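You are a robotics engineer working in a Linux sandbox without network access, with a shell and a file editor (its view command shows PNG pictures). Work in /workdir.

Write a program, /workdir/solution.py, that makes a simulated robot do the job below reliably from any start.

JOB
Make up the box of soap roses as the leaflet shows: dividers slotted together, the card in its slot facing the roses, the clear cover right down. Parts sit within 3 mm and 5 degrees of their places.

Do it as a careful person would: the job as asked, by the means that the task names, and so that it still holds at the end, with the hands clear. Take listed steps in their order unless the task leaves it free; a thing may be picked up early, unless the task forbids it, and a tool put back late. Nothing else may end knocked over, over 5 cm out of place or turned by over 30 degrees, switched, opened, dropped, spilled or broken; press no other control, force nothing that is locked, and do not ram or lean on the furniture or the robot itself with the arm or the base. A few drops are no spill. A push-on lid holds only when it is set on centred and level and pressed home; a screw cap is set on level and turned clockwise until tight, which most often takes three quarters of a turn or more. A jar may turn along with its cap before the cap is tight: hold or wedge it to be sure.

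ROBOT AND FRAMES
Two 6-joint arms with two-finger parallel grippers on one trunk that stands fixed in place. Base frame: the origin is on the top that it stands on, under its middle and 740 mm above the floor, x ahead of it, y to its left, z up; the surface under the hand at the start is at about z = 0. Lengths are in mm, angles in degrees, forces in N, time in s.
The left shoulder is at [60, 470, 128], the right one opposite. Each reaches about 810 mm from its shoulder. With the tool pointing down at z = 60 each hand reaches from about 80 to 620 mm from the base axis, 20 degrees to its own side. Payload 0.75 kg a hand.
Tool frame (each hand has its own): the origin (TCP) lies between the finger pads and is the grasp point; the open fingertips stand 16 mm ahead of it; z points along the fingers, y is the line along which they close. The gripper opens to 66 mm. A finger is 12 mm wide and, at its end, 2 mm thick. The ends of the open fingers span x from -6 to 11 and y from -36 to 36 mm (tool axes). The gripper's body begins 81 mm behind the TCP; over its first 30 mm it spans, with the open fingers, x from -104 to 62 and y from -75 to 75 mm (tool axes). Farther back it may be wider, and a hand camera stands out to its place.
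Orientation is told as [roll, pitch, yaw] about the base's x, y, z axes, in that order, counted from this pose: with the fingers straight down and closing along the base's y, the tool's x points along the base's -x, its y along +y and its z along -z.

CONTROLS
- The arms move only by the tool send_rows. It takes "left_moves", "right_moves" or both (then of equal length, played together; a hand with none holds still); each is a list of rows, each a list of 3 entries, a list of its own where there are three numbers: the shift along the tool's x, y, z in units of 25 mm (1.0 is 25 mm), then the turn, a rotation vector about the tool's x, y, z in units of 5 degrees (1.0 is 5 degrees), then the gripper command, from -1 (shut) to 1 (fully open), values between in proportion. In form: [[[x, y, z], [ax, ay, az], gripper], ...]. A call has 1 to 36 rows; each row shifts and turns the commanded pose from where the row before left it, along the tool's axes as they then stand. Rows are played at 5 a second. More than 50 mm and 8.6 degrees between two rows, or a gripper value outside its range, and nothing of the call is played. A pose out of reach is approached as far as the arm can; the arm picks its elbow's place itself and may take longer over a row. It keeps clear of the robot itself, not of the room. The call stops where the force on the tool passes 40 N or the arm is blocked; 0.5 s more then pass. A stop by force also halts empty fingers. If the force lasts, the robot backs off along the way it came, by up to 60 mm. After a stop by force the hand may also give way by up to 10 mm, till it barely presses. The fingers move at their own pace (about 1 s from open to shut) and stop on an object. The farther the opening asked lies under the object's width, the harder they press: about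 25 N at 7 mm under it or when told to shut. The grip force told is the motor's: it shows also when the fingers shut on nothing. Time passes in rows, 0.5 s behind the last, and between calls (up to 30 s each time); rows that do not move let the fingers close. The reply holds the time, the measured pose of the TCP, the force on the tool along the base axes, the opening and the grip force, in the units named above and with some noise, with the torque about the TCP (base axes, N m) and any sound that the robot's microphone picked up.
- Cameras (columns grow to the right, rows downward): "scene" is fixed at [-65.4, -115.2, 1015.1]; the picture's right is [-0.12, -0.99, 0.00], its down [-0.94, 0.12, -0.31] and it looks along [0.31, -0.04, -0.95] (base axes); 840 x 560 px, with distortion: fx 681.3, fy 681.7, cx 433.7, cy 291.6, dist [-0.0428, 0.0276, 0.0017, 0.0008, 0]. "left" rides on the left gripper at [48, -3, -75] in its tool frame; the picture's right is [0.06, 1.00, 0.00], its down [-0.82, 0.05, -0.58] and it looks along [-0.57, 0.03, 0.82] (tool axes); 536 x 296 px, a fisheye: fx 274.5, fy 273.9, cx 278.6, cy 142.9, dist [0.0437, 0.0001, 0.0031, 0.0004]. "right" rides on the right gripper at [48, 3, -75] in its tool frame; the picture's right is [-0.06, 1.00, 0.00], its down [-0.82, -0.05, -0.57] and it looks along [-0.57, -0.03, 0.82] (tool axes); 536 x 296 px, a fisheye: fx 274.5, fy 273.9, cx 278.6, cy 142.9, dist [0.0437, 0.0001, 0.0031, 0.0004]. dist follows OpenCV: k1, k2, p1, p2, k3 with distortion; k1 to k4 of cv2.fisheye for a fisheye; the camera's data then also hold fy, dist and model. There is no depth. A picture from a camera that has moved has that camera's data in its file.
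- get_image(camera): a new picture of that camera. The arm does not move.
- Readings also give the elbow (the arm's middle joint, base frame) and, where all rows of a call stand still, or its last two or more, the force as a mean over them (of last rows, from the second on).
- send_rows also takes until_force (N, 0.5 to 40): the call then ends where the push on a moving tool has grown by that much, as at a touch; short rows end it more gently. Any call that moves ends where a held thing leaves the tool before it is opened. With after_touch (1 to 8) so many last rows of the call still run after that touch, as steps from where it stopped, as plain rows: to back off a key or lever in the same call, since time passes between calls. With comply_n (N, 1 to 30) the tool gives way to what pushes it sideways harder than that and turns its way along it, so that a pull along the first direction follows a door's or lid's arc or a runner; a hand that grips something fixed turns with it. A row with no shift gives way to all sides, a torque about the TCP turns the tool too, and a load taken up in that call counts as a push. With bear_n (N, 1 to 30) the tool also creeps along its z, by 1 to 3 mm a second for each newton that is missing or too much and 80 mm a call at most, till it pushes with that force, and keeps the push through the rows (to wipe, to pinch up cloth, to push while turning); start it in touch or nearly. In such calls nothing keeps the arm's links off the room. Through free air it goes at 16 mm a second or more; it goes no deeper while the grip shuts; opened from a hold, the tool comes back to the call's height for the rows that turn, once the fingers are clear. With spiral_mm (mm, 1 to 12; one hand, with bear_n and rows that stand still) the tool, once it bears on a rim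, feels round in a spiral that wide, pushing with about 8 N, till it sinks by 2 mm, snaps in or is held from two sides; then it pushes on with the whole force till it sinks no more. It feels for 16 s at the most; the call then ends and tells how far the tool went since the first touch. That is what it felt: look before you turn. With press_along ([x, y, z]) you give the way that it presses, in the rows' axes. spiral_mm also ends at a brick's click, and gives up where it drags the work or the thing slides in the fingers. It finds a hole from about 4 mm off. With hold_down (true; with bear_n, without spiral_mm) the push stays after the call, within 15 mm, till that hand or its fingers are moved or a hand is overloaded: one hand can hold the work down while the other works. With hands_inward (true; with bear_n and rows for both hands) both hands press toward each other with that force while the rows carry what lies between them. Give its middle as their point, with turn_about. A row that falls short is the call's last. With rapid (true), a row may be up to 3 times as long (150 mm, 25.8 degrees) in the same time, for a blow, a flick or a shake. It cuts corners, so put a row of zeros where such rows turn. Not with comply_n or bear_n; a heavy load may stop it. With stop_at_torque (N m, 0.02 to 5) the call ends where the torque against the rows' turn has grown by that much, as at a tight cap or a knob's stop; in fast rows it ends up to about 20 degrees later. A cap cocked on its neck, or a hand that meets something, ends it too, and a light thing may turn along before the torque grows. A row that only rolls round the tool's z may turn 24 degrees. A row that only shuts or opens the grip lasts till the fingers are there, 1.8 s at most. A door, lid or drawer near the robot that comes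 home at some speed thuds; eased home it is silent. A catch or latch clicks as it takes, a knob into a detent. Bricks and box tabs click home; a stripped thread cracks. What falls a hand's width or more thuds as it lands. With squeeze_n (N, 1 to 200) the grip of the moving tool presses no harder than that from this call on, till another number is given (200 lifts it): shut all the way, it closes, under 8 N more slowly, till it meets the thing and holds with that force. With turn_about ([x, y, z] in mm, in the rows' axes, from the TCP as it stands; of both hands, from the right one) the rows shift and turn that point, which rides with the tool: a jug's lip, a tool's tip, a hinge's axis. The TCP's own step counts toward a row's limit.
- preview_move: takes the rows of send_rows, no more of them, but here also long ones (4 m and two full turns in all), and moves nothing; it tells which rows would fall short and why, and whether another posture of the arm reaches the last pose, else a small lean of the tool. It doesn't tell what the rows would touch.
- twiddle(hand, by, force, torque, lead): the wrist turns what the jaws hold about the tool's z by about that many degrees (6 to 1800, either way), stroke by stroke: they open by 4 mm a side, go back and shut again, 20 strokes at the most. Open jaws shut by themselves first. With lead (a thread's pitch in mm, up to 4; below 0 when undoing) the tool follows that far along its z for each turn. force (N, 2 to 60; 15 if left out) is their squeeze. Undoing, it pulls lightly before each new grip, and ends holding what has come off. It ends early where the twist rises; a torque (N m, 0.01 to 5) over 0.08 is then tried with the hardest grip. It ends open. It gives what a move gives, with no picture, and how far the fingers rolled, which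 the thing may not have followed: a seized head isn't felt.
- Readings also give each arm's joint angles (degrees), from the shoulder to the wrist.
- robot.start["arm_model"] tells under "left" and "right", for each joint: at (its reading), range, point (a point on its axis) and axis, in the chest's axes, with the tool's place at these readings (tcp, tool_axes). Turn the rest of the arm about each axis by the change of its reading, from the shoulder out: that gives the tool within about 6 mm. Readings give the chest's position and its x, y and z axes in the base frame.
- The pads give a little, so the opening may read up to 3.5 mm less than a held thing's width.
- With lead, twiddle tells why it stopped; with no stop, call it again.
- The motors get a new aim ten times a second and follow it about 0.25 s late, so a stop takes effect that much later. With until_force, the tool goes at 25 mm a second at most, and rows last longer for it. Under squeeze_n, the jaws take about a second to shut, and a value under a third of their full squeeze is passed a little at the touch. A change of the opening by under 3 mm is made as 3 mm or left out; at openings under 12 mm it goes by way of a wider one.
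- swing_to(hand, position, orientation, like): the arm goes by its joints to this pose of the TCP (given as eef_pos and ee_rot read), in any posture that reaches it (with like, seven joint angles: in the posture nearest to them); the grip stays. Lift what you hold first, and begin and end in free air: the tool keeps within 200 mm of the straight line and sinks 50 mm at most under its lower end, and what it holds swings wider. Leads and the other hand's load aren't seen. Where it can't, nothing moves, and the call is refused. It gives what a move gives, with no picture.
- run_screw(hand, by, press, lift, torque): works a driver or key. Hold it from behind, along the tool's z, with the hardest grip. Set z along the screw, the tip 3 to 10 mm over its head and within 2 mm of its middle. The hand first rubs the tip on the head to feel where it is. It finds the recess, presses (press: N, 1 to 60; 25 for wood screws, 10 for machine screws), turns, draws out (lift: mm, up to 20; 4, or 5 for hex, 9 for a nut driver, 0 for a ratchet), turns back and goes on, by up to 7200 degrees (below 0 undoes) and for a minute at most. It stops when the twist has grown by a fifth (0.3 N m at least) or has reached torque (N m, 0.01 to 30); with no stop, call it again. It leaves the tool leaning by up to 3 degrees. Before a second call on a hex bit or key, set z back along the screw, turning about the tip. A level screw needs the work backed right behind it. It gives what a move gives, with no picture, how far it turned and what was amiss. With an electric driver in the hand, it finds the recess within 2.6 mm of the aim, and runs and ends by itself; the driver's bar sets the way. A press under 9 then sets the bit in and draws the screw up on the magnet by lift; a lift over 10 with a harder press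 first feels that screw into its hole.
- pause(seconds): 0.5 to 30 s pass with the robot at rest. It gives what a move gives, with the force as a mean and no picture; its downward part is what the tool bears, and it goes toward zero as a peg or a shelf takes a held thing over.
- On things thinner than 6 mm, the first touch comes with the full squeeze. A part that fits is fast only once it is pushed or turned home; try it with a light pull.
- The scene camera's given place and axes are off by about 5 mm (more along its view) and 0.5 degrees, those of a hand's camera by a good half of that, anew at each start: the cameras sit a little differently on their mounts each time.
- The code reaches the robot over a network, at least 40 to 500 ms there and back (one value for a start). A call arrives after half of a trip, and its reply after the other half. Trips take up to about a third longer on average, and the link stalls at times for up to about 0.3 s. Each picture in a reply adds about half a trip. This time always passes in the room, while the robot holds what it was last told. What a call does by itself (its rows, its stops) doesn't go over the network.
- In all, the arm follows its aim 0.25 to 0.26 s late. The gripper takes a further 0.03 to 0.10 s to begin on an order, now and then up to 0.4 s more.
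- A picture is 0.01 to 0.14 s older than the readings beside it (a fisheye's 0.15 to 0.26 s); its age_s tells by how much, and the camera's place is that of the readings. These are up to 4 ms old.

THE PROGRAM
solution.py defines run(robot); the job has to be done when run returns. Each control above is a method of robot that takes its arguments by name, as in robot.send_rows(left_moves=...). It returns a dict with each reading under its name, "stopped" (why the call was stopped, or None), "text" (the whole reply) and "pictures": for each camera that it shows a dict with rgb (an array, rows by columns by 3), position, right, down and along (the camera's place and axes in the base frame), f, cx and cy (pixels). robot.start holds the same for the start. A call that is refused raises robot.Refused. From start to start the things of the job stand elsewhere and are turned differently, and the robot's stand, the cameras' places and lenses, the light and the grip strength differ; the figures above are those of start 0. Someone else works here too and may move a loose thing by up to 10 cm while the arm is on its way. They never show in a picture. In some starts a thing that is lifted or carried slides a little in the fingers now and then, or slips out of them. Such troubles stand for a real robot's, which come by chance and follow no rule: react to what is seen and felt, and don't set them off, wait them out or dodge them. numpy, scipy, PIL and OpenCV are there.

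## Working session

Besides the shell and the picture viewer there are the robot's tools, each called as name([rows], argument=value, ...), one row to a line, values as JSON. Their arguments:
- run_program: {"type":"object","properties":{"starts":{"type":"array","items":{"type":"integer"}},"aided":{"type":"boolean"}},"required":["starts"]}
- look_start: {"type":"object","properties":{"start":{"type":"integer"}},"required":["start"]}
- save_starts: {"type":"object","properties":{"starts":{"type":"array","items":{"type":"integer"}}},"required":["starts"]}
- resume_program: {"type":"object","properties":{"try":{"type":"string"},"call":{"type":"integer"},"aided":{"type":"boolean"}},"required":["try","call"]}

Start 0 reads:
clock: 0.0
left_eef_pos: [318.7, 152.0, 248.1]
left_ee_rot: [0.7, 0.5, -0.3]
left_force: [-0.3, 1.0, -0.2]
left_torque: [-0.03, 0.01, -0.02]
left_gripper_width: 65.9
left_grip_force: 0.1
left_joint angles: [50.9, 10.9, 0.0, 72.1, 0.0, 97.8, 50.6]
left_elbow: [133.1, 381.0, 411.2]
right_eef_pos: [312.8, -162.9, 222.8]
right_ee_rot: [-0.6, 0.4, 0.3]
right_force: [0.3, 0.0, 0.2]
right_torque: [-0.03, 0.0, 0.0]
right_gripper_width: 65.9
right_grip_force: 0.0
right_joint angles: [50.5, 8.0, 0.0, 80.9, 0.0, 91.9, 50.1]
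right_elbow: [124.0, -392.0, 417.1]
chest position: [0.1, -0.1, 128.0]
chest axes: [[1.0, 0.0, 0.0], [0.0, 1.0, 0.0], [0.0, 0.0, 1.0]]
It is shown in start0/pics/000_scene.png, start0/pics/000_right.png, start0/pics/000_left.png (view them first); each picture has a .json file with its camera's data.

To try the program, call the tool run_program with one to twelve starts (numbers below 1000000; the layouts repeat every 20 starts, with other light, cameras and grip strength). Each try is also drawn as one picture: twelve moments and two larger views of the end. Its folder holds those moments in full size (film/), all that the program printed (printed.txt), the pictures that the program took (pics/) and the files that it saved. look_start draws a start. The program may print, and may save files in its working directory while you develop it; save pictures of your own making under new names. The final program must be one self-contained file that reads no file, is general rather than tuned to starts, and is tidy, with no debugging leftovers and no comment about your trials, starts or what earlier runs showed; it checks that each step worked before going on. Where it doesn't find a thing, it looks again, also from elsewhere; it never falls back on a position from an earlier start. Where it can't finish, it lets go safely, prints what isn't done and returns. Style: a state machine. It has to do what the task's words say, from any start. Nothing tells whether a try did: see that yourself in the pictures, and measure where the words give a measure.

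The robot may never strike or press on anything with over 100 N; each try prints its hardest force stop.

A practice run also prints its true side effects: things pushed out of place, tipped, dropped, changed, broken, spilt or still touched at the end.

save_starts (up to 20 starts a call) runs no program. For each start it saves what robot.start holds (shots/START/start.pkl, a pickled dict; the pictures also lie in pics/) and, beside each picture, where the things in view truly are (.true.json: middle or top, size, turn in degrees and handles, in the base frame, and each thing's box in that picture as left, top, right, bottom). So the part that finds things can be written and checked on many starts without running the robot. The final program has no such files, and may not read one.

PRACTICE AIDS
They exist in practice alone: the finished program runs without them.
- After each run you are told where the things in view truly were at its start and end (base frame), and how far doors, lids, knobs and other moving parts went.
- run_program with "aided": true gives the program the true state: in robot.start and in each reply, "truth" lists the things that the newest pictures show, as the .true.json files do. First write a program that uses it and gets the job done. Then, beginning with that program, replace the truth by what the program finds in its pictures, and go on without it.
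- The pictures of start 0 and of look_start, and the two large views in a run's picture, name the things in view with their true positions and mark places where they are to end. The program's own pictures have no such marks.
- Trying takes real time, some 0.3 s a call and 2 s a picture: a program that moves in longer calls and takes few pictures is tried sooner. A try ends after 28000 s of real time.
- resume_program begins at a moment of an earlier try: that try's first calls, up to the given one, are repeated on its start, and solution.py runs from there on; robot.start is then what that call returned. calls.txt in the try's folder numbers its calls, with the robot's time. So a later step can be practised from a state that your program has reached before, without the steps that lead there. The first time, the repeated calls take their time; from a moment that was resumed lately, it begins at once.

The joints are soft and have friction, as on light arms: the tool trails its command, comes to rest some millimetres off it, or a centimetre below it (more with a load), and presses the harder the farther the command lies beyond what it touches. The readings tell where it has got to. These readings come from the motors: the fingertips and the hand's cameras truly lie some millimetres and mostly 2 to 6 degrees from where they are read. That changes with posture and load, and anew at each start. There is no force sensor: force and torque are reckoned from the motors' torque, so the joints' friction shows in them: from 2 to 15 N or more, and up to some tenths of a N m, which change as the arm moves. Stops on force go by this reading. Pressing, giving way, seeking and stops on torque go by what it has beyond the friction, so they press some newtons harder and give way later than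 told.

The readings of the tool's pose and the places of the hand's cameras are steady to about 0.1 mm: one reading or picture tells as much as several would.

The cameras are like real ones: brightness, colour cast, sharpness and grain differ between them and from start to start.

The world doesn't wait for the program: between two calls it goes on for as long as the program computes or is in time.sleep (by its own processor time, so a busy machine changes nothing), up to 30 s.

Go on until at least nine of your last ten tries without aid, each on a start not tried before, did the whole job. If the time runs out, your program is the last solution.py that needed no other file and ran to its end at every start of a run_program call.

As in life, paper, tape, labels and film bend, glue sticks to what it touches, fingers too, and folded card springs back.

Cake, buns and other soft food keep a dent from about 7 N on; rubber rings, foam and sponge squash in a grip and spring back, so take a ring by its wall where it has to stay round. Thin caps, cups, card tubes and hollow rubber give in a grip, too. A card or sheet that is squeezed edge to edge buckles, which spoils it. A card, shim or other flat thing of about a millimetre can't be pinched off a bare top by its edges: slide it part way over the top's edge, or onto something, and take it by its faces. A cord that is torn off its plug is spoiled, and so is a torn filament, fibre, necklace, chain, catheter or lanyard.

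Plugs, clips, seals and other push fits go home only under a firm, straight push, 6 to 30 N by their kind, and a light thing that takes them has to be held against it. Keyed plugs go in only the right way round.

```bash
cd /workdir; ls -laR . | head -50; cat start0/pics/*.json; nproc; free -g; python3 -V
```

```text
.:
total 16
drwxr-xr-x  4 agent agent 4096 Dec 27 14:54 .
drwxr-xr-x 22 root  root  4096 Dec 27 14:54 ..
drwxr-xr-x  2 agent agent 4096 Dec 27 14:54 pics
drwxr-xr-x  3 agent agent 4096 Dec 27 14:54 start0

./pics:
total 8
drwxr-xr-x 2 agent agent 4096 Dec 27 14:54 .
drwxr-xr-x 4 agent agent 4096 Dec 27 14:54 ..

./start0:
total 12
drwxr-xr-x 3 agent agent 4096 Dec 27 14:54 .
drwxr-xr-x 4 agent agent 4096 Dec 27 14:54 ..
drwxr-xr-x 2 agent agent 4096 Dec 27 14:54 pics

./start0/pics:
total 1032
drwxr-xr-x 2 agent agent   4096 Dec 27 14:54 .
drwxr-xr-x 3 agent agent   4096 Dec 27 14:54 ..
-rw-r--r-- 1 agent agent    269 Jan  1  1970 000_left.json
-rw-r--r-- 1 agent agent 208505 Jan  1  1970 000_left.png
-rw-r--r-- 1 agent agent    272 Jan  1  1970 000_right.json
-rw-r--r-- 1 agent agent 250793 Jan  1  1970 000_right.png
-rw-r--r-- 1 agent agent    275 Jan  1  1970 000_scene.json
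-rw-r--r-- 1 agent agent 570115 Jan  1  1970 000_scene.png
{"position": [271.8, 149.2, 324.2], "right": [-0.055, 0.9984, 0.0108], "down": [0.8219, 0.0391, 0.5683], "along": [0.5669, 0.0401, -0.8228], "f": 274.5, "cx": 278.6, "cy": 142.9, "fy": 273.9, "dist": [0.0437, 0.0001, 0.0031, 0.0004], "model": "fisheye", "age_s": 0.211}{"position": [266.0, -159.4, 297.9], "right": [0.0538, 0.9985, -0.0127], "down": [0.8215, -0.037, 0.5689], "along": [0.5675, -0.0411, -0.8223], "f": 274.5, "cx": 278.6, "cy": 142.9, "fy": 273.9, "dist": [0.0437, 0.0001, 0.0031, 0.0004], "model": "fisheye", "age_s": 0.176}{"position": [-65.4, -115.2, 1015.1], "right": [-0.1232, -0.9924, 0.0], "down": [-0.9427, 0.117, -0.3126], "along": [0.3102, -0.0385, -0.9499], "f": 681.3, "cx": 433.7, "cy": 291.6, "fy": 681.7, "dist": [-0.0428, 0.0276, 0.0017, 0.0008, 0], "model": "radial", "age_s": 0.118}2
               total        used        free      shared  buff/cache   available
Mem:               3           0           3           0           0           3
Swap:              0           0           0
Python 3.13.15
```

View /workdir/start0/pics/000_scene.png

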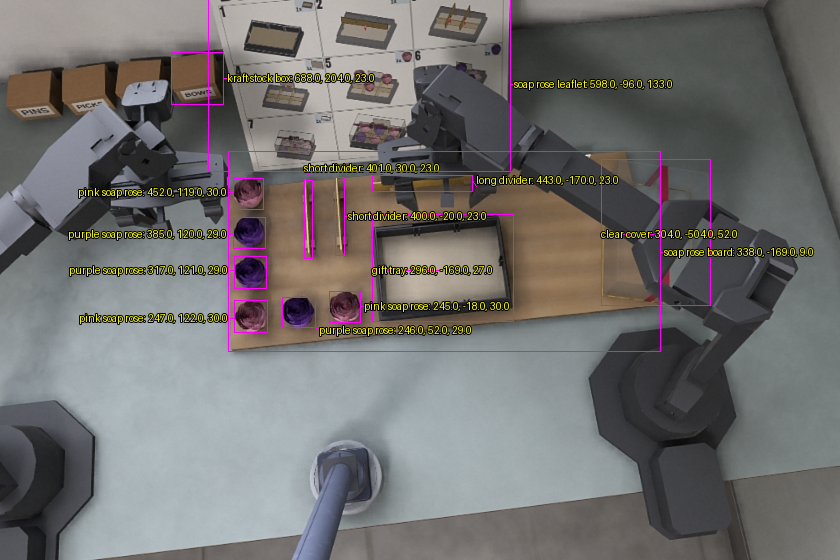

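View /workdir/start0/pics/000_right.png

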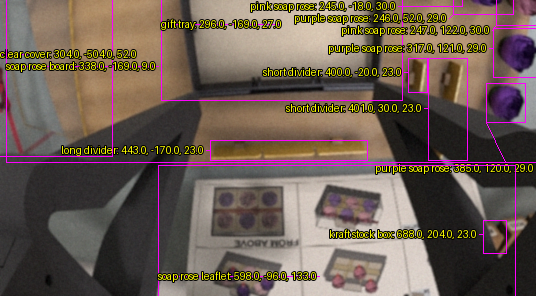

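View /workdir/start0/pics/000_left.png

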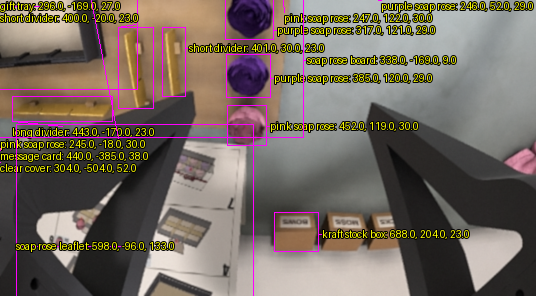

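save_starts(starts=[0,1,2,3,4,5,6,7,8,9,10,11,12,13,14,15,16,17,18,19])

```text
shots/0: start.pkl, pics/000_scene.true.json, pics/000_right.true.json, pics/000_left.true.json
shots/1: start.pkl, pics/000_scene.true.json, pics/000_right.true.json, pics/000_left.true.json
shots/2: start.pkl, pics/000_scene.true.json, pics/000_right.true.json, pics/000_left.true.json
shots/3: start.pkl, pics/000_scene.true.json, pics/000_right.true.json, pics/000_left.true.json
shots/4: start.pkl, pics/000_scene.true.json, pics/000_right.true.json, pics/000_left.true.json
shots/5: start.pkl, pics/000_scene.true.json, pics/000_right.true.json, pics/000_left.true.json
shots/6: start.pkl, pics/000_scene.true.json, pics/000_right.true.json, pics/000_left.true.json
shots/7: start.pkl, pics/000_scene.true.json, pics/000_right.true.json, pics/000_left.true.json
shots/8: start.pkl, pics/000_scene.true.json, pics/000_right.true.json, pics/000_left.true.json
shots/9: start.pkl, pics/000_scene.true.json, pics/000_right.true.json, pics/000_left.true.json
shots/10: start.pkl, pics/000_scene.true.json, pics/000_right.true.json, pics/000_left.true.json
shots/11: start.pkl, pics/000_scene.true.json, pics/000_right.true.json, pics/000_left.true.json
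shots/12: start.pkl, pics/000_scene.true.json, pics/000_right.true.json, pics/000_left.true.json
shots/13: start.pkl, pics/000_scene.true.json, pics/000_right.true.json, pics/000_left.true.json
shots/14: start.pkl, pics/000_scene.true.json, pics/000_right.true.json, pics/000_left.true.json
shots/15: start.pkl, pics/000_scene.true.json, pics/000_right.true.json, pics/000_left.true.json
shots/16: start.pkl, pics/000_scene.true.json, pics/000_right.true.json, pics/000_left.true.json
shots/17: start.pkl, pics/000_scene.true.json, pics/000_right.true.json, pics/000_left.true.json
shots/18: start.pkl, pics/000_scene.true.json, pics/000_right.true.json, pics/000_left.true.json
shots/19: start.pkl, pics/000_scene.true.json, pics/000_right.true.json, pics/000_left.true.json
```

look_start(start=1)

```text
clock: 0.0
left_eef_pos: [367.5, 197.8, 223.1]
left_ee_rot: [0.6, 0.7, -0.1]
left_force: [1.3, -0.8, -0.4]
left_torque: [-0.01, 0.01, 0.0]
left_gripper_width: 66.0
left_grip_force: 0.1
left_joint angles: [41.5, 10.7, 0.0, 77.1, 0.0, 93.1, 41.3]
left_elbow: [145.0, 394.0, 412.0]
right_eef_pos: [345.9, -71.2, 222.4]
right_ee_rot: [-0.8, 0.5, 0.2]
right_force: [0.5, 0.5, 0.4]
right_torque: [-0.03, 0.04, 0.05]
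right_gripper_width: 66.0
right_grip_force: 0.0
right_joint angles: [54.4, 29.7, 0.0, 48.2, 0.0, 103.1, 54.1]
right_elbow: [176.9, -306.9, 358.8]
chest position: [-0.1, -0.1, 127.9]
chest axes: [[1.0, 0.0004, 0.0], [-0.0004, 1.0, 0.0], [0.0, 0.0, 1.0]]
pictures: runs/002_start1/pics/000_scene.png, runs/002_start1/pics/000_right.png, runs/002_start1/pics/000_left.png
```

```bash
cd /workdir; ls -R shots/0 runs; for c in scene right left; do echo; cat shots/0/pics/000_$c.true.json; done; python3 -c "
import pickle
d=pickle.load(open('shots/0/start.pkl','rb'))
for k,v in d.items():
    if k!='pictures': print(k,v)
for k,v in d['pictures'].items():
    print(k,{a:(b if a!='rgb' else b.shape) for a,b in v.items()})
"; pip list 2>/dev/null
```

```text
runs:
002_start1

runs/002_start1:
pics

runs/002_start1/pics:
000_left.json
000_left.png
000_right.json
000_right.png
000_scene.json
000_scene.png

shots/0:
pics
start.pkl

shots/0/pics:
000_left.json
000_left.png
000_left.true.json
000_right.json
000_right.png
000_right.true.json
000_scene.json
000_scene.png
000_scene.true.json

{"time_s": 0.0, "things": [{"name": "gift tray", "centre": [296.0, -169.0, 27.0], "size": [204.0, 148.0, 36.0], "yaw": -91.0, "tilt": 0, "foot_top_z": [9.0, 45.0], "box": [372, 214, 513, 321]}, {"name": "long divider", "centre": [443.0, -170.0, 23.0], "size": [187.0, 2.0, 28.0], "yaw": -91.0, "tilt": 0, "foot_top_z": [9.0, 37.0], "box": [372, 175, 472, 191]}, {"name": "short divider", "centre": [400.0, -20.0, 23.0], "size": [125.0, 2.0, 28.0], "yaw": -1.0, "tilt": 0, "foot_top_z": [9.0, 37.0], "box": [335, 177, 344, 255]}, {"name": "short divider", "centre": [401.0, 30.0, 23.0], "size": [125.0, 2.0, 28.0], "yaw": -1.0, "tilt": 0, "foot_top_z": [9.0, 37.0], "box": [304, 180, 312, 258]}, {"name": "pink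 soap rose", "centre": [245.0, -18.0, 30.0], "size": [46.0, 46.0, 41.0], "yaw": -91.0, "tilt": 0, "foot_top_z": [9.0, 50.0], "box": [329, 291, 360, 322]}, {"name": "purple soap rose", "centre": [246.0, 52.0, 29.0], "size": [46.0, 46.0, 41.0], "yaw": -41.0, "tilt": 0, "foot_top_z": [9.0, 50.0], "box": [282, 297, 315, 327]}, {"name": "pink soap rose", "centre": [247.0, 122.0, 30.0], "size": [46.0, 46.0, 41.0], "yaw": 9.0, "tilt": 0, "foot_top_z": [9.0, 50.0], "box": [234, 300, 267, 332]}, {"name": "purple soap rose", "centre": [317.0, 121.0, 29.0], "size": [46.0, 46.0, 41.0], "yaw": 59.0, "tilt": 0, "foot_top_z": [9.0, 50.0], "box": [234, 256, 266, 288]}, {"name": "pink soap rose", "centre": [452.0, 119.0, 30.0], "size": [46.0, 46.0, 41.0], "yaw": 109.0, "tilt": 0, "foot_top_z": [9.0, 50.0], "box": [233, 178, 263, 209]}, {"name": "purple soap rose", "centre": [385.0, 120.0, 29.0], "size": [46.0, 46.0, 41.0], "yaw": 159.0, "tilt": 0, "foot_top_z": [9.0, 50.0], "box": [233, 217, 265, 248]}, {"name": "message card", "centre": [440.0, -385.0, 38.0], "size": [72.0, 1.0, 58.0], "yaw": -91.0, "tilt": 3, "foot_top_z": [9.0, 67.0]}, {"name": "clear cover", "centre": [304.0, -504.0, 52.0], "size": [200.0, 144.0, 87.0], "yaw": -13.0, "tilt": 6, "foot_top_z": [0.0, 104.0], "box": [601, 159, 710, 305]}, {"name": "soap rose board", "centre": [338.0, -169.0, 9.0], "size": [660.0, 270.0, 19.0], "yaw": -91.0, "tilt": 0, "foot_top_z": [0.0, 19.0], "box": [228, 151, 660, 351]}, {"name": "soap rose leaflet", "centre": [598.0, -96.0, 133.0], "size": [420.0, 193.0, 265.0], "yaw": -91.0, "tilt": 0, "foot_top_z": [0.0, 265.0], "box": [208, -6, 510, 171]}, {"name": "kraft stock box", "centre": [688.0, 204.0, 23.0], "size": [72.0, 62.0, 46.0], "yaw": -88.0, "tilt": 0, "foot_top_z": [0.0, 47.0], "box":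 [171, 52, 223, 104]}]}
{"time_s": 0.0, "things": [{"name": "gift tray", "centre": [296.0, -169.0, 27.0], "size": [204.0, 148.0, 36.0], "yaw": -91.0, "tilt": 0, "foot_top_z": [9.0, 45.0], "box": [161, -47, 402, 100]}, {"name": "long divider", "centre": [443.0, -170.0, 23.0], "size": [187.0, 2.0, 28.0], "yaw": -91.0, "tilt": 0, "foot_top_z": [9.0, 37.0], "box": [210, 140, 367, 160]}, {"name": "short divider", "centre": [400.0, -20.0, 23.0], "size": [125.0, 2.0, 28.0], "yaw": -1.0, "tilt": 0, "foot_top_z": [9.0, 37.0], "box": [408, 58, 427, 92]}, {"name": "short divider", "centre": [401.0, 30.0, 23.0], "size": [125.0, 2.0, 28.0], "yaw": -1.0, "tilt": 0, "foot_top_z": [9.0, 37.0], "box": [428, 58, 467, 160]}, {"name": "pink soap rose", "centre": [245.0, -18.0, 30.0], "size": [46.0, 46.0, 41.0], "yaw": -91.0, "tilt": 0, "foot_top_z": [9.0, 50.0], "box": [402, -53, 462, 6]}, {"name": "purple soap rose", "centre": [246.0, 52.0, 29.0], "size": [46.0, 46.0, 41.0], "yaw": -41.0, "tilt": 0, "foot_top_z": [9.0, 50.0], "box": [453, -46, 513, 14]}, {"name": "pink soap rose", "centre": [247.0, 122.0, 30.0], "size": [46.0, 46.0, 41.0], "yaw": 9.0, "tilt": 0, "foot_top_z": [9.0, 50.0], "box": [496, -36, 553, 25]}, {"name": "purple soap rose", "centre": [317.0, 121.0, 29.0], "size": [46.0, 46.0, 41.0], "yaw": 59.0, "tilt": 0, "foot_top_z": [9.0, 50.0], "box": [493, 28, 540, 77]}, {"name": "pink soap rose", "centre": [452.0, 119.0, 30.0], "size": [46.0, 46.0, 41.0], "yaw": 109.0, "tilt": 0, "foot_top_z": [9.0, 50.0]}, {"name": "purple soap rose", "centre": [385.0, 120.0, 29.0], "size": [46.0, 46.0, 41.0], "yaw": 159.0, "tilt": 0, "foot_top_z": [9.0, 50.0], "box": [486, 83, 525, 122]}, {"name": "message card", "centre": [440.0, -385.0, 38.0], "size": [72.0, 1.0, 58.0], "yaw": -91.0, "tilt":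 3, "foot_top_z": [9.0, 67.0]}, {"name": "clear cover", "centre": [304.0, -504.0, 52.0], "size": [200.0, 144.0, 87.0], "yaw": -13.0, "tilt": 6, "foot_top_z": [0.0, 104.0], "box": [-53, -50, 112, 156]}, {"name": "soap rose board", "centre": [338.0, -169.0, 9.0], "size": [660.0, 270.0, 19.0], "yaw": -91.0, "tilt": 0, "foot_top_z": [0.0, 19.0], "box": [6, -34, 561, 162]}, {"name": "soap rose leaflet", "centre": [598.0, -96.0, 133.0], "size": [420.0, 193.0, 265.0], "yaw": -91.0, "tilt": 0, "foot_top_z": [0.0, 265.0], "box": [158, 165, 515, 386]}, {"name": "kraft stock box", "centre": [688.0, 204.0, 23.0], "size": [72.0, 62.0, 46.0], "yaw": -88.0, "tilt": 0, "foot_top_z": [0.0, 47.0], "box": [483, 220, 506, 253]}]}
{"time_s": 0.0, "things": [{"name": "gift tray", "centre": [296.0, -169.0, 27.0], "size": [204.0, 148.0, 36.0], "yaw": -91.0, "tilt": 0, "foot_top_z": [9.0, 45.0], "box": [-50, -91, 137, 89]}, {"name": "long divider", "centre": [443.0, -170.0, 23.0], "size": [187.0, 2.0, 28.0], "yaw": -91.0, "tilt": 0, "foot_top_z": [9.0, 37.0], "box": [12, 96, 112, 121]}, {"name": "short divider", "centre": [400.0, -20.0, 23.0], "size": [125.0, 2.0, 28.0], "yaw": -1.0, "tilt": 0, "foot_top_z": [9.0, 37.0], "box": [118, 27, 153, 108]}, {"name": "short divider", "centre": [401.0, 30.0, 23.0], "size": [125.0, 2.0, 28.0], "yaw": -1.0, "tilt": 0, "foot_top_z": [9.0, 37.0], "box": [162, 27, 185, 96]}, {"name": "pink soap rose", "centre": [245.0, -18.0, 30.0], "size": [46.0, 46.0, 41.0], "yaw": -91.0, "tilt": 0, "foot_top_z": [9.0, 50.0], "box": [87, -79, 150, -20]}, {"name": "purple soap rose", "centre": [246.0, 52.0, 29.0], "size": [46.0, 46.0, 41.0], "yaw": -41.0, "tilt": 0, "foot_top_z": [9.0, 50.0], "box": [149, -84, 210, -28]}, {"name": "pink soap rose", "centre": [247.0, 122.0, 30.0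], "size": [46.0, 46.0, 41.0], "yaw": 9.0, "tilt": 0, "foot_top_z": [9.0, 50.0], "box": [227, -82, 280, -31]}, {"name": "purple soap rose", "centre": [317.0, 121.0, 29.0], "size": [46.0, 46.0, 41.0], "yaw": 59.0, "tilt": 0, "foot_top_z": [9.0, 50.0], "box": [225, -10, 273, 39]}, {"name": "pink soap rose", "centre": [452.0, 119.0, 30.0], "size": [46.0, 46.0, 41.0], "yaw": 109.0, "tilt": 0, "foot_top_z": [9.0, 50.0], "box": [227, 105, 266, 145]}, {"name": "purple soap rose", "centre": [385.0, 120.0, 29.0], "size": [46.0, 46.0, 41.0], "yaw": 159.0, "tilt": 0, "foot_top_z": [9.0, 50.0], "box": [226, 54, 270, 97]}, {"name": "message card", "centre": [440.0, -385.0, 38.0], "size": [72.0, 1.0, 58.0], "yaw": -91.0, "tilt": 3, "foot_top_z": [9.0, 67.0], "box": [-49, 102, -6, 122]}, {"name": "clear cover", "centre": [304.0, -504.0, 52.0], "size": [200.0, 144.0, 87.0], "yaw": -13.0, "tilt": 6, "foot_top_z": [0.0, 104.0], "box": [-51, 69, -38, 102]}, {"name": "soap rose board", "centre": [338.0, -169.0, 9.0], "size": [660.0, 270.0, 19.0], "yaw": -91.0, "tilt": 0, "foot_top_z": [0.0, 19.0], "box": [-53, -122, 303, 137]}, {"name": "soap rose leaflet", "centre": [598.0, -96.0, 133.0], "size": [420.0, 193.0, 265.0], "yaw": -91.0, "tilt": 0, "foot_top_z": [0.0, 265.0], "box": [16, 124, 253, 367]}, {"name": "kraft stock box", "centre": [688.0, 204.0, 23.0], "size": [72.0, 62.0, 46.0], "yaw": -88.0, "tilt": 0, "foot_top_z": [0.0, 47.0], "box": [274, 212, 318, 251]}]}stopped None
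text clock: 0.0
left_eef_pos: [318.7, 152.0, 248.1]
left_ee_rot: [0.7, 0.5, -0.3]
left_force: [-0.3, 1.0, -0.2]
left_torque: [-0.03, 0.01, -0.02]
left_gripper_width: 65.9
left_grip_force: 0.1
left_joint angles: [50.9, 10.9, 0.0, 72.1, 0.0, 97.8, 50.6]
left_elbow: [133.1, 381.0, 411.2]
right_eef_pos: [312.8, -162.9, 222.8]
right_ee_rot: [-0.6, 0.4, 0.3]
right_force: [0.3, 0.0, 0.2]
right_torque: [-0.03, 0.0, 0.0]
right_gripper_width: 65.9
right_grip_force: 0.0
right_joint angles: [50.5, 8.0, 0.0, 80.9, 0.0, 91.9, 50.1]
right_elbow: [124.0, -392.0, 417.1]
chest position: [0.1, -0.1, 128.0]
chest axes: [[1.0, 0.0, 0.0], [0.0, 1.0, 0.0], [0.0, 0.0, 1.0]]
clock 0.0
left_eef_pos [318.7, 152.0, 248.1]
left_ee_rot [0.7, 0.5, -0.3]
left_force [-0.3, 1.0, -0.2]
left_torque [-0.03, 0.01, -0.02]
left_gripper_width 65.9
left_grip_force 0.1
left_joint angles [50.9, 10.9, 0.0, 72.1, 0.0, 97.8, 50.6]
left_elbow [133.1, 381.0, 411.2]
right_eef_pos [312.8, -162.9, 222.8]
right_ee_rot [-0.6, 0.4, 0.3]
right_force [0.3, 0.0, 0.2]
right_torque [-0.03, 0.0, 0.0]
right_gripper_width 65.9
right_grip_force 0.0
right_joint angles [50.5, 8.0, 0.0, 80.9, 0.0, 91.9, 50.1]
right_elbow [124.0, -392.0, 417.1]
chest position [0.1, -0.1, 128.0]
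chest axes [[1.0, 0.0, 0.0], [0.0, 1.0, 0.0], [0.0, 0.0, 1.0]]
arm_model {'left': {'at': [50.89, 10.89, 0.0, 72.15, 0.0, 97.82, 50.59], 'range': [[-175.0, 175.0], [-104.0, 70.0], [0.0, 0.0], [2.0, 178.0], [-175.0, 175.0], [-105.0, 126.0], [-175.0, 175.0]], 'point': [[60.0, 470.0, -48.0], [60.0, 470.0, 0.0], [60.0, 470.0, 0.0], [132.6, 380.7, 283.4], [257.9, 226.6, 307.7], [320.5, 149.6, 319.8], [319.5, 150.8, 215.0]], 'axis': [[0.0, 0.0, -1.0], [0.7759, 0.6308, 0.0], [0.0, 0.0, 0.0], [0.7759, 0.6308, 0.0], [-0.6262, 0.7702, -0.1213], [0.7759, 0.6308, 0.0], [0.0094, -0.0116, 0.9999]], 'slides': [False, False, False, False, False, False, False], 'tcp': [318.7, 151.9, 120.1], 'tool_axes': [[-1.0, 0.0044, 0.0086], [0.0045, 0.9999, 0.0115], [-0.0086, 0.0116, -0.9999]]}, 'right': {'at': [50.54, 7.99, 0.0, 80.92, -0.04, 91.89, 50.15], 'range': [[-175.0, 175.0], [-104.0, 70.0], [0.0, 0.0], [2.0, 178.0], [-175.0, 175.0], [-105.0, 126.0], [-175.0, 175.0]], 'point': [[60.0, -470.0, -48.0], [60.0, -470.0, 0.0], [60.0, -470.0, 0.0], [124.0, -392.3, 288.8], [251.1, -237.9, 292.6], [314.6, -160.7, 294.5], [313.7, -161.8, 189.8]], 'axis': [[0.0, 0.0, 1.0], [-0.7721, 0.6355, 0.0], [0.0, 0.0, 0.0], [-0.7721, 0.6355, 0.0], [0.6354, 0.772, 0.019], [-0.7721, 0.6355, -0.0006], [-0.0084, -0.0112, -0.9999]], 'slides': [False, False, False, False, False, False, False], 'tcp': [313.0, -162.9, 94.8], 'tool_axes': [[-1.0, -0.0061, 0.0077], [-0.0061, 0.9999, -0.0111], [-0.0076, -0.0112, -0.9999]]}}
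scene {'position': array([ -65.4, -115.2, 1015.1]), 'right': array([-0.1232, -0.9924,  0.    ]), 'down': array([-0.9427,  0.117 , -0.3126]), 'along': array([ 0.3102, -0.0385, -0.9499]), 'f': 681.3, 'cx': 433.7, 'cy': 291.6, 'fy': 681.7, 'dist': array([-0.0428,  0.0276,  0.0017,  0.0008,  0.    ]), 'model': 'radial', 'age_s': 0.118, 'rgb': (560, 840, 3)}
right {'position': array([ 266. , -159.4,  297.9]), 'right': array([ 0.0538,  0.9985, -0.0127]), 'down': array([ 0.8215, -0.037 ,  0.5689]), 'along': array([ 0.5675, -0.0411, -0.8223]), 'f': 274.5, 'cx': 278.6, 'cy': 142.9, 'fy': 273.9, 'dist': array([0.0437, 0.0001, 0.0031, 0.0004]), 'model': 'fisheye', 'age_s': 0.176, 'rgb': (296, 536, 3)}
left {'position': array([271.8, 149.2, 324.2]), 'right': array([-0.055 ,  0.9984,  0.0108]), 'down': array([0.8219, 0.0391, 0.5683]), 'along': array([ 0.5669,  0.0401, -0.8228]), 'f': 274.5, 'cx': 278.6, 'cy': 142.9, 'fy': 273.9, 'dist': array([0.0437, 0.0001, 0.0031, 0.0004]), 'model': 'fisheye', 'age_s': 0.211, 'rgb': (296, 536, 3)}
```

View /workdir/runs/002_start1/pics/000_scene.png

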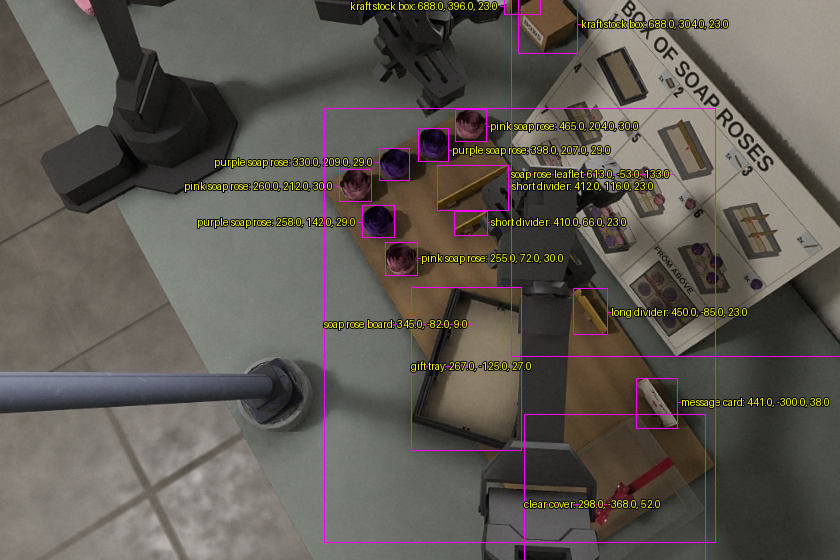

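```bash
cd /workdir; mkdir -p dev; cat > dev/tab.py <<'E'
import json,pickle,numpy as np
for s in range(20):
    th={}
    allt=[]
    for c in ('scene','right','left'):
        for t in json.load(open(f'shots/{s}/pics/000_{c}.true.json'))['things']:
            k=(t['name'],tuple(t['centre']))
            if k not in th: th[k]=t
    d=pickle.load(open(f'shots/{s}/start.pkl','rb'))
    b=[t for t in th.values() if t['name']=='soap rose board'][0]
    a=np.radians(b['yaw']+90);R=np.array([[np.cos(a),np.sin(a)],[-np.sin(a),np.cos(a)]])
    print('---',s,'board',b['centre'],b['size'],b['yaw'],'cam',d['pictures']['scene']['position'],round(d['pictures']['scene']['f']))
    for t in th.values():
        if t is b or 'kraft' in t['name']: continue
        p=R@(np.array(t['centre'][:2])-b['centre'][:2])
        print('  ',t['name'].ljust(18),t['centre'],np.round(p),t['size'],t['yaw'],t['yaw']-b['yaw'],t['tilt'],t['foot_top_z'], {k:v for k,v in t.items() if k not in('name','centre','size','yaw','tilt','foot_top_z','box')} or '')
E
python3 dev/tab.py | head -120
python3 -c "
from PIL import Image
for k in range(5):
    im=Image.new('RGB',(1680,1120))
    for i in range(4):
        im.paste(Image.open(f'shots/{k*4+i}/pics/000_scene.png'),(840*(i%2),560*(i//2)))
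    im.save(f'dev/m{k}.png')
"
```

```text
--- 0 board [338.0, -169.0, 9.0] [660.0, 270.0, 19.0] -91.0 cam [ -65.4 -115.2 1015.1] 681
   gift tray          [296.0, -169.0, 27.0] [-42.  -1.] [204.0, 148.0, 36.0] -91.0 0.0 0 [9.0, 45.0] 
   long divider       [443.0, -170.0, 23.0] [105.   1.] [187.0, 2.0, 28.0] -91.0 0.0 0 [9.0, 37.0] 
   short divider      [400.0, -20.0, 23.0] [ 59. 150.] [125.0, 2.0, 28.0] -1.0 90.0 0 [9.0, 37.0] 
   short divider      [401.0, 30.0, 23.0] [ 60. 200.] [125.0, 2.0, 28.0] -1.0 90.0 0 [9.0, 37.0] 
   pink soap rose     [245.0, -18.0, 30.0] [-96. 149.] [46.0, 46.0, 41.0] -91.0 0.0 0 [9.0, 50.0] 
   purple soap rose   [246.0, 52.0, 29.0] [-96. 219.] [46.0, 46.0, 41.0] -41.0 50.0 0 [9.0, 50.0] 
   pink soap rose     [247.0, 122.0, 30.0] [-96. 289.] [46.0, 46.0, 41.0] 9.0 100.0 0 [9.0, 50.0] 
   purple soap rose   [317.0, 121.0, 29.0] [-26. 290.] [46.0, 46.0, 41.0] 59.0 150.0 0 [9.0, 50.0] 
   pink soap rose     [452.0, 119.0, 30.0] [109. 290.] [46.0, 46.0, 41.0] 109.0 200.0 0 [9.0, 50.0] 
   purple soap rose   [385.0, 120.0, 29.0] [ 42. 290.] [46.0, 46.0, 41.0] 159.0 250.0 0 [9.0, 50.0] 
   message card       [440.0, -385.0, 38.0] [ 106. -214.] [72.0, 1.0, 58.0] -91.0 0.0 3 [9.0, 67.0] 
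   clear cover        [304.0, -504.0, 52.0] [ -28. -336.] [200.0, 144.0, 87.0] -13.0 78.0 6 [0.0, 104.0] 
   soap rose leaflet  [598.0, -96.0, 133.0] [259.  78.] [420.0, 193.0, 265.0] -91.0 0.0 0 [0.0, 265.0] 
--- 1 board [345.0, -82.0, 9.0] [660.0, 270.0, 19.0] -92.0 cam [ 103.8 -250.5 1018.7] 710
   gift tray          [267.0, -125.0, 27.0] [-76. -46.] [204.0, 148.0, 36.0] 40.0 132.0 0 [9.0, 45.0] 
   long divider       [450.0, -85.0, 23.0] [105.   1.] [187.0, 2.0, 28.0] -92.0 0.0 0 [9.0, 37.0] 
   short divider      [410.0, 66.0, 23.0] [ 60. 150.] [125.0, 2.0, 28.0] -2.0 90.0 0 [9.0, 37.0] 
   short divider      [412.0, 116.0, 23.0] [ 60. 200.] [125.0, 2.0, 28.0] -2.0 90.0 0 [9.0, 37.0] 
   pink soap rose     [255.0, 72.0, 30.0] [-95. 151.] [46.0, 46.0, 41.0] -92.0 0.0 0 [9.0, 50.0] 
   purple soap rose   [258.0, 142.0, 29.0] [-95. 221.] [46.0, 46.0, 41.0] -42.0 50.0 0 [9.0, 50.0] 
   pink soap rose     [260.0, 212.0, 30.0] [-95. 291.] [46.0, 46.0, 41.0] 8.0 100.0 0 [9.0, 50.0] 
   purple soap rose   [330.0, 209.0, 29.0] [-25. 290.] [46.0, 46.0, 41.0] 58.0 150.0 0 [9.0, 50.0] 
   pink soap rose     [465.0, 204.0, 30.0] [110. 290.] [46.0, 46.0, 41.0] 108.0 200.0 0 [9.0, 50.0] 
   purple soap rose   [398.0, 207.0, 29.0] [ 43. 291.] [46.0, 46.0, 41.0] 158.0 250.0 0 [9.0, 50.0] 
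   message card       [441.0, -300.0, 38.0] [ 104. -215.] [72.0, 1.0, 58.0] -92.0 0.0 3 [9.0, 67.0] 
   clear cover        [298.0, -368.0, 52.0] [ -37. -287.] [200.0, 144.0, 87.0] 180.0 272.0 0 [9.0, 96.0] 
   soap rose leaflet  [613.0, -53.0, 133.0] [267.  38.] [420.0, 193.0, 265.0] -89.0 3.0 0 [0.0, 265.0] 
--- 2 board [304.0, -118.0, 9.0] [660.0, 270.0, 19.0] -89.0 cam [  20.5 -166.2 1061.2] 734
   gift tray          [257.0, -135.0, 27.0] [-47. -16.] [204.0, 148.0, 36.0] -104.0 -15.0 0 [9.0, 45.0] 
   long divider       [409.0, -117.0, 23.0] [105.  -1.] [187.0, 2.0, 28.0] -89.0 0.0 0 [9.0, 37.0] 
   short divider      [363.0, 32.0, 23.0] [ 62. 149.] [125.0, 2.0, 28.0] 1.0 90.0 0 [9.0, 37.0] 
   short divider      [362.0, 82.0, 23.0] [ 61. 199.] [125.0, 2.0, 28.0] 1.0 90.0 0 [9.0, 37.0] 
   pink soap rose     [208.0, 31.0, 30.0] [-93. 151.] [46.0, 46.0, 41.0] -89.0 0.0 0 [9.0, 50.0] 
   purple soap rose   [207.0, 101.0, 29.0] [-93. 221.] [46.0, 46.0, 41.0] -39.0 50.0 0 [9.0, 50.0] 
   pink soap rose     [206.0, 171.0, 30.0] [-93. 291.] [46.0, 46.0, 41.0] 11.0 100.0 0 [9.0, 50.0] 
   purple soap rose   [276.0, 171.0, 29.0] [-23. 289.] [46.0, 46.0, 41.0] 61.0 150.0 0 [9.0, 50.0] 
   pink soap rose     [411.0, 173.0, 30.0] [112. 289.] [46.0, 46.0, 41.0] 111.0 200.0 0 [9.0, 50.0] 
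   purple soap rose   [344.0, 172.0, 29.0] [ 45. 289.] [46.0, 46.0, 41.0] 161.0 250.0 0 [9.0, 50.0] 
   message card       [411.0, -332.0, 38.0] [ 103. -216.] [72.0, 1.0, 58.0] -89.0 0.0 3 [9.0, 67.0] 
   clear cover        [299.0, -431.0, 52.0] [ -10. -313.] [200.0, 144.0, 87.0] -54.0 35.0 0 [9.0, 96.0] 
   soap rose leaflet  [570.0, -116.0, 133.0] [266.  -3.] [420.0, 193.0, 265.0] -88.0 1.0 0 [0.0, 265.0] 
--- 3 board [320.0, -39.0, 9.0] [660.0, 270.0, 19.0] -98.0 cam [ -37.   -12.4 1354.9] 735
   gift tray          [278.0, -33.0, 27.0] [-42.   0.] [204.0, 148.0, 36.0] -98.0 0.0 0 [9.0, 45.0] 
   long divider       [424.0, -53.0, 23.0] [105.   1.] [187.0, 2.0, 28.0] -98.0 0.0 0 [9.0, 37.0] 
   short divider      [400.0, 101.0, 23.0] [ 60. 150.] [125.0, 2.0, 28.0] -8.0 90.0 0 [9.0, 37.0] 
   short divider      [407.0, 151.0, 23.0] [ 60. 200.] [125.0, 2.0, 28.0] -8.0 90.0 0 [9.0, 37.0] 
   pink soap rose     [247.0, 123.0, 30.0] [-95. 150.] [46.0, 46.0, 41.0] -98.0 0.0 0 [9.0, 50.0] 
   purple soap rose   [256.0, 192.0, 29.0] [-96. 220.] [46.0, 46.0, 41.0] -48.0 50.0 0 [9.0, 50.0] 
   pink soap rose     [266.0, 262.0, 30.0] [-95. 291.] [46.0, 46.0, 41.0] 2.0 100.0 0 [9.0, 50.0] 
   purple soap rose   [336.0, 252.0, 29.0] [-25. 290.] [46.0, 46.0, 41.0] 52.0 150.0 0 [9.0, 50.0] 
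   pink soap rose     [469.0, 233.0, 30.0] [110. 290.] [46.0, 46.0, 41.0] 102.0 200.0 0 [9.0, 50.0] 
   purple soap rose   [403.0, 242.0, 29.0] [ 43. 290.] [46.0, 46.0, 41.0] 152.0 250.0 0 [9.0, 50.0] 
   message card       [393.0, -266.0, 38.0] [ 104. -215.] [72.0, 1.0, 58.0] -98.0 0.0 3 [9.0, 67.0] 
   clear cover        [240.0, -287.0, 52.0] [ -45. -257.] [200.0, 144.0, 87.0] 78.0 176.0 0 [9.0, 96.0] 
   soap rose leaflet  [620.0, -38.0, 133.0] [297.  43.] [420.0, 193.0, 265.0] -88.0 10.0 0 [0.0, 265.0] 
--- 4 board [357.0, -146.0, 9.0] [660.0, 270.0, 19.0] -88.0 cam [  95.1 -168.2 1051. ] 735
   gift tray          [315.0, -148.0, 27.0] [-42.  -1.] [204.0, 148.0, 36.0] -88.0 0.0 0 [9.0, 45.0] 
   long divider       [462.0, -142.0, 23.0] [105.   0.] [187.0, 2.0, 28.0] -88.0 0.0 0 [9.0, 37.0] 
   short divider      [411.0, 6.0, 23.0] [ 59. 150.] [125.0, 2.0, 28.0] 2.0 90.0 0 [9.0, 37.0] 
   short divider      [409.0, 56.0, 23.0] [ 59. 200.] [125.0, 2.0, 28.0] 2.0 90.0 0 [9.0, 37.0] 
   pink soap rose     [256.0, 0.0, 30.0] [-96. 149.] [46.0, 46.0, 41.0] -88.0 0.0 0 [9.0, 50.0] 
   purple soap rose   [254.0, 70.0, 29.0] [-95. 219.] [46.0, 46.0, 41.0] -38.0 50.0 0 [9.0, 50.0] 
   pink soap rose     [251.0, 140.0, 30.0] [-96. 290.] [46.0, 46.0, 41.0] 12.0 100.0 0 [9.0, 50.0] 
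   purple soap rose   [321.0, 143.0, 29.0] [-26. 290.] [46.0, 46.0, 41.0] 62.0 150.0 0 [9.0, 50.0] 
   pink soap rose     [456.0, 148.0, 30.0] [109. 290.] [46.0, 46.0, 41.0] 112.0 200.0 0 [9.0, 50.0] 
   purple soap rose   [389.0, 145.0, 29.0] [ 42. 290.] [46.0, 46.0, 41.0] 162.0 250.0 0 [9.0, 50.0] 
   message card       [468.0, -357.0, 38.0] [ 104. -215.] [72.0, 1.0, 58.0] -88.0 0.0 3 [9.0, 67.0] 
   clear cover        [313.0, -444.0, 51.0] [ -54. -296.] [200.0, 144.0, 87.0] -22.0 66.0 6 [0.0, 102.0] 
   soap rose leaflet  [621.0, -178.0, 133.0] [263. -41.] [420.0, 193.0, 265.0] -91.0 -3.0 0 [0.0, 265.0] 
--- 5 board [347.0, -170.0, 9.0] [660.0, 270.0, 19.0] -90.0 cam [-326.8  391.1  441.8] 735
   gift tray          [305.0, -169.0, 27.0] [-42.   1.] [204.0, 148.0, 36.0] -90.0 0.0 0 [9.0, 45.0] 
   long divider       [452.0, -170.0, 23.0] [105.   0.] [187.0, 2.0, 28.0] -90.0 0.0 0 [9.0, 37.0] 
   short divider      [407.0, -20.0, 23.0] [ 60. 150.] [125.0, 2.0, 28.0] 0.0 90.0 0 [9.0, 37.0] 
   short divider      [407.0, 30.0, 23.0] [ 60. 200.] [125.0, 2.0, 28.0] 0.0 90.0 0 [9.0, 37.0] 
   pink soap rose     [252.0, -19.0, 30.0] [-95. 151.] [46.0, 46.0, 41.0] -90.0 0.0 0 [9.0, 50.0] 
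   purple soap rose   [253.0, 51.0, 29.0] [-94. 221.] [46.0, 46.0, 41.0] -40.0 50.0 0 [9.0, 50.0] 
   pink soap rose     [253.0, 121.0, 30.0] [-94. 291.] [46.0, 46.0, 41.0] 10.0 100.0 0 [9.0, 50.0] 
   purple soap rose   [323.0, 121.0, 29.0] [-24. 291.] [46.0, 46.0, 41.0] 60.0 150.0 0 [9.0, 50.0] 
   pink soap rose     [458.0, 120.0, 30.0] [111. 290.] [46.0, 46.0, 41.0] 110.0 200.0 0 [9.0, 50.0] 
   purple soap rose   [391.0, 120.0, 29.0] [ 44. 290.] [46.0, 46.0, 41.0] 160.0 250.0 0 [9.0, 50.0] 
   message card       [449.0, -385.0, 38.0] [ 102. -215.] [72.0, 1.0, 58.0] -90.0 0.0 3 [9.0, 67.0] 
   clear cover        [314.0, -458.0, 52.0] [ -33. -288.] [200.0, 144.0, 87.0] -178.0 -88.0 0 [9.0, 96.0] 
   soap rose leaflet  [600.0, -178.0, 133.0] [253.  -8.] [420.0, 193.0, 265.0] -90.0 0.0 0 [0.0, 265.0] 
--- 6 board [343.0, -168.0, 9.0] [660.0, 270.0, 19.0] -91.0 cam [ -92.5 -220.2 1345.4] 735
   gift tray          [301.0, -167.0, 27.0] [-42.   0.] [204.0, 148.0, 36.0] -91.0 0.0 0 [9.0, 45.0] 
   long divider       [448.0, -169.0, 23.0] [105.   1.] [187.0, 2.0, 28.0] -91.0 0.0 0 [9.0, 37.0] 
   short divider      [405.0, -19.0, 23.0] [ 59. 150.] [125.0, 2.0, 28.0] -1.0 90.0 0 [9.0, 37.0] 
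   short divider      [406.0, 31.0, 23.0] [ 60. 200.] [125.0, 2.0, 28.0] -1.0 90.0 0 [9.0, 37.0] 
   pink soap rose     [250.0, -16.0, 30.0] [-96. 150.] [46.0, 46.0, 41.0] -91.0 0.0 0 [9.0, 50.0] 
   purple soap rose   [251.0, 54.0, 29.0] [-96. 220.] [46.0, 46.0, 41.0] -41.0 50.0 0 [9.0, 50.0] 
   pink soap rose     [253.0, 124.0, 30.0] [-95. 290.] [46.0, 46.0, 41.0] 9.0 100.0 0 [9.0, 50.0] 
   purple soap rose   [323.0, 123.0, 29.0] [-25. 291.] [46.0, 46.0, 41.0] 59.0 150.0 0 [9.0, 50.0] 
   pink soap rose     [458.0, 120.0, 30.0] [110. 290.] [46.0, 46.0, 41.0] 109.0 200.0 0 [9.0, 50.0] 
   purple soap rose   [391.0, 121.0, 29.0] [ 43. 290.] [46.0, 46.0, 41.0] 159.0 250.0 0 [9.0, 50.0] 
   message card       [443.0, -384.0, 38.0] [ 104. -214.] [72.0, 1.0, 58.0] -91.0 0.0 3 [9.0, 67.0] 
   clear cover        [261.0, -398.0, 52.0] [ -78. -231.] [200.0, 144.0, 87.0] 99.0 190.0 0 [9.0, 96.0] 
   soap rose leaflet  [622.0, -92.0, 133.0] [278.  81.] [420.0, 193.0, 265.0] -91.0 0.0 0 [0.0, 265.0] 
--- 7 board [352.0, -161.0, 9.0] [660.0, 270.0, 19.0] -89.0 cam [ 124.5  -99.3 1019.7] 602
   gift tray          [310.0, -162.0, 27.0] [-42.  -0.] [204.0, 148.0, 36.0] -89.0 0.0 0 [9.0, 45.0] 
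   long divider       [457.0, -159.0, 23.0] [105.   0.] [187.0, 2.0, 28.0] -89.0 0.0 0 [9.0, 37.0] 
   short divider      [408.0, -10.0, 23.0] [ 59. 150.] [125.0, 2.0, 28.0] 1.0 90.0 0 [9.0, 37.0] 
   short divider      [407.0, 40.0, 23.0] [ 58. 200.] [125.0, 2.0, 28.0] 1.0 90.0 0 [9.0, 37.0] 
   pink soap rose     [253.0, -13.0, 30.0] [-96. 150.] [46.0, 46.0, 41.0] -89.0 0.0 0 [9.0, 50.0] 
   purple soap rose   [252.0, 57.0, 29.0] [-96. 220.] [46.0, 46.0, 41.0] -39.0 50.0 0 [9.0, 50.0] 
   pink soap rose     [250.0, 127.0, 30.0] [-97. 290.] [46.0, 46.0, 41.0] 11.0 100.0 0 [9.0, 50.0] 
   purple soap rose   [320.0, 128.0, 29.0] [-27. 290.] [46.0, 46.0, 41.0] 61.0 150.0 0 [9.0, 50.0] 
   pink soap rose     [455.0, 131.0, 30.0] [108. 290.] [46.0, 46.0, 41.0] 111.0 200.0 0 [9.0, 50.0] 
   purple soap rose   [388.0, 130.0, 29.0] [ 41. 290.] [46.0, 46.0, 41.0] 161.0 250.0 0 [9.0, 50.0] 
   message card       [460.0, -374.0, 38.0] [ 104. -215.] [72.0, 1.0, 58.0] -89.0 0.0 3 [9.0, 67.0] 
   clear cover        [332.0, -396.0, 52.0] [ -24. -235.] [200.0, 144.0, 87.0] 1.0 90.0 0 [9.0, 96.0] 
   soap rose leaflet  [622.0, -161.0, 133.0] [270.  -5.] [420.0, 193.0, 265.0] -90.0 -1.0 0 [0.0, 265.0] 
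--- 8 board [291.0, -42.0, 9.0] [660.0, 270.0, 19.0] -91.0 cam [-133.6  242.4 1337.7] 735
   gift tray          [222.0, -41.0, 27.0] [-69.  -0.] [204.0, 148.0, 36.0] -171.0 -80.0 0 [9.0, 45.0] 
   long divider       [396.0, -44.0, 23.0] [105.  -0.] [187.0, 2.0, 28.0] -91.0 0.0 0 [9.0, 37.0] 
   short divider      [353.0, 107.0, 23.0] [ 59. 150.] [125.0, 2.0, 28.0] -1.0 90.0 0 [9.0, 37.0] 
   short divider      [354.0, 157.0, 23.0] [ 60. 200.] [125.0, 2.0, 28.0] -1.0 90.0 0 [9.0, 37.0] 
   pink soap rose     [198.0, 109.0, 30.0] [-96. 149.] [46.0, 46.0, 41.0] -91.0 0.0 0 [9.0, 50.0] 
   purple soap rose   [199.0, 179.0, 29.0] [-96. 219.] [46.0, 46.0, 41.0] -41.0 50.0 0 [9.0, 50.0] 
   pink soap rose     [201.0, 249.0, 30.0] [-95. 289.] [46.0, 46.0, 41.0] 9.0 100.0 0 [9.0, 50.0] Traceback (most recent call last):
  File "/workdir/dev/tab.py", line 16, in <module>
    print('  ',t['name'].ljust(18),t['centre'],np.round(p),t['size'],t['yaw'],t['yaw']-b['yaw'],t['tilt'],t['foot_top_z'], {k:v for k,v in t.items() if k not in('name','centre','size','yaw','tilt','foot_top_z','box')} or '')
    ~~~~~^^^^^^^^^^^^^^^^^^^^^^^^^^^^^^^^^^^^^^^^^^^^^^^^^^^^^^^^^^^^^^^^^^^^^^^^^^^^^^^^^^^^^^^^^^^^^^^^^^^^^^^^^^^^^^^^^^^^^^^^^^^^^^^^^^^^^^^^^^^^^^^^^^^^^^^^^^^^^^^^^^^^^^^^^^^^^^^^^^^^^^^^^^^^^^^^^^^^^^^^^^^^^^^^^^^^^^^
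BrokenPipeError: [Errno 32] Broken pipe
```

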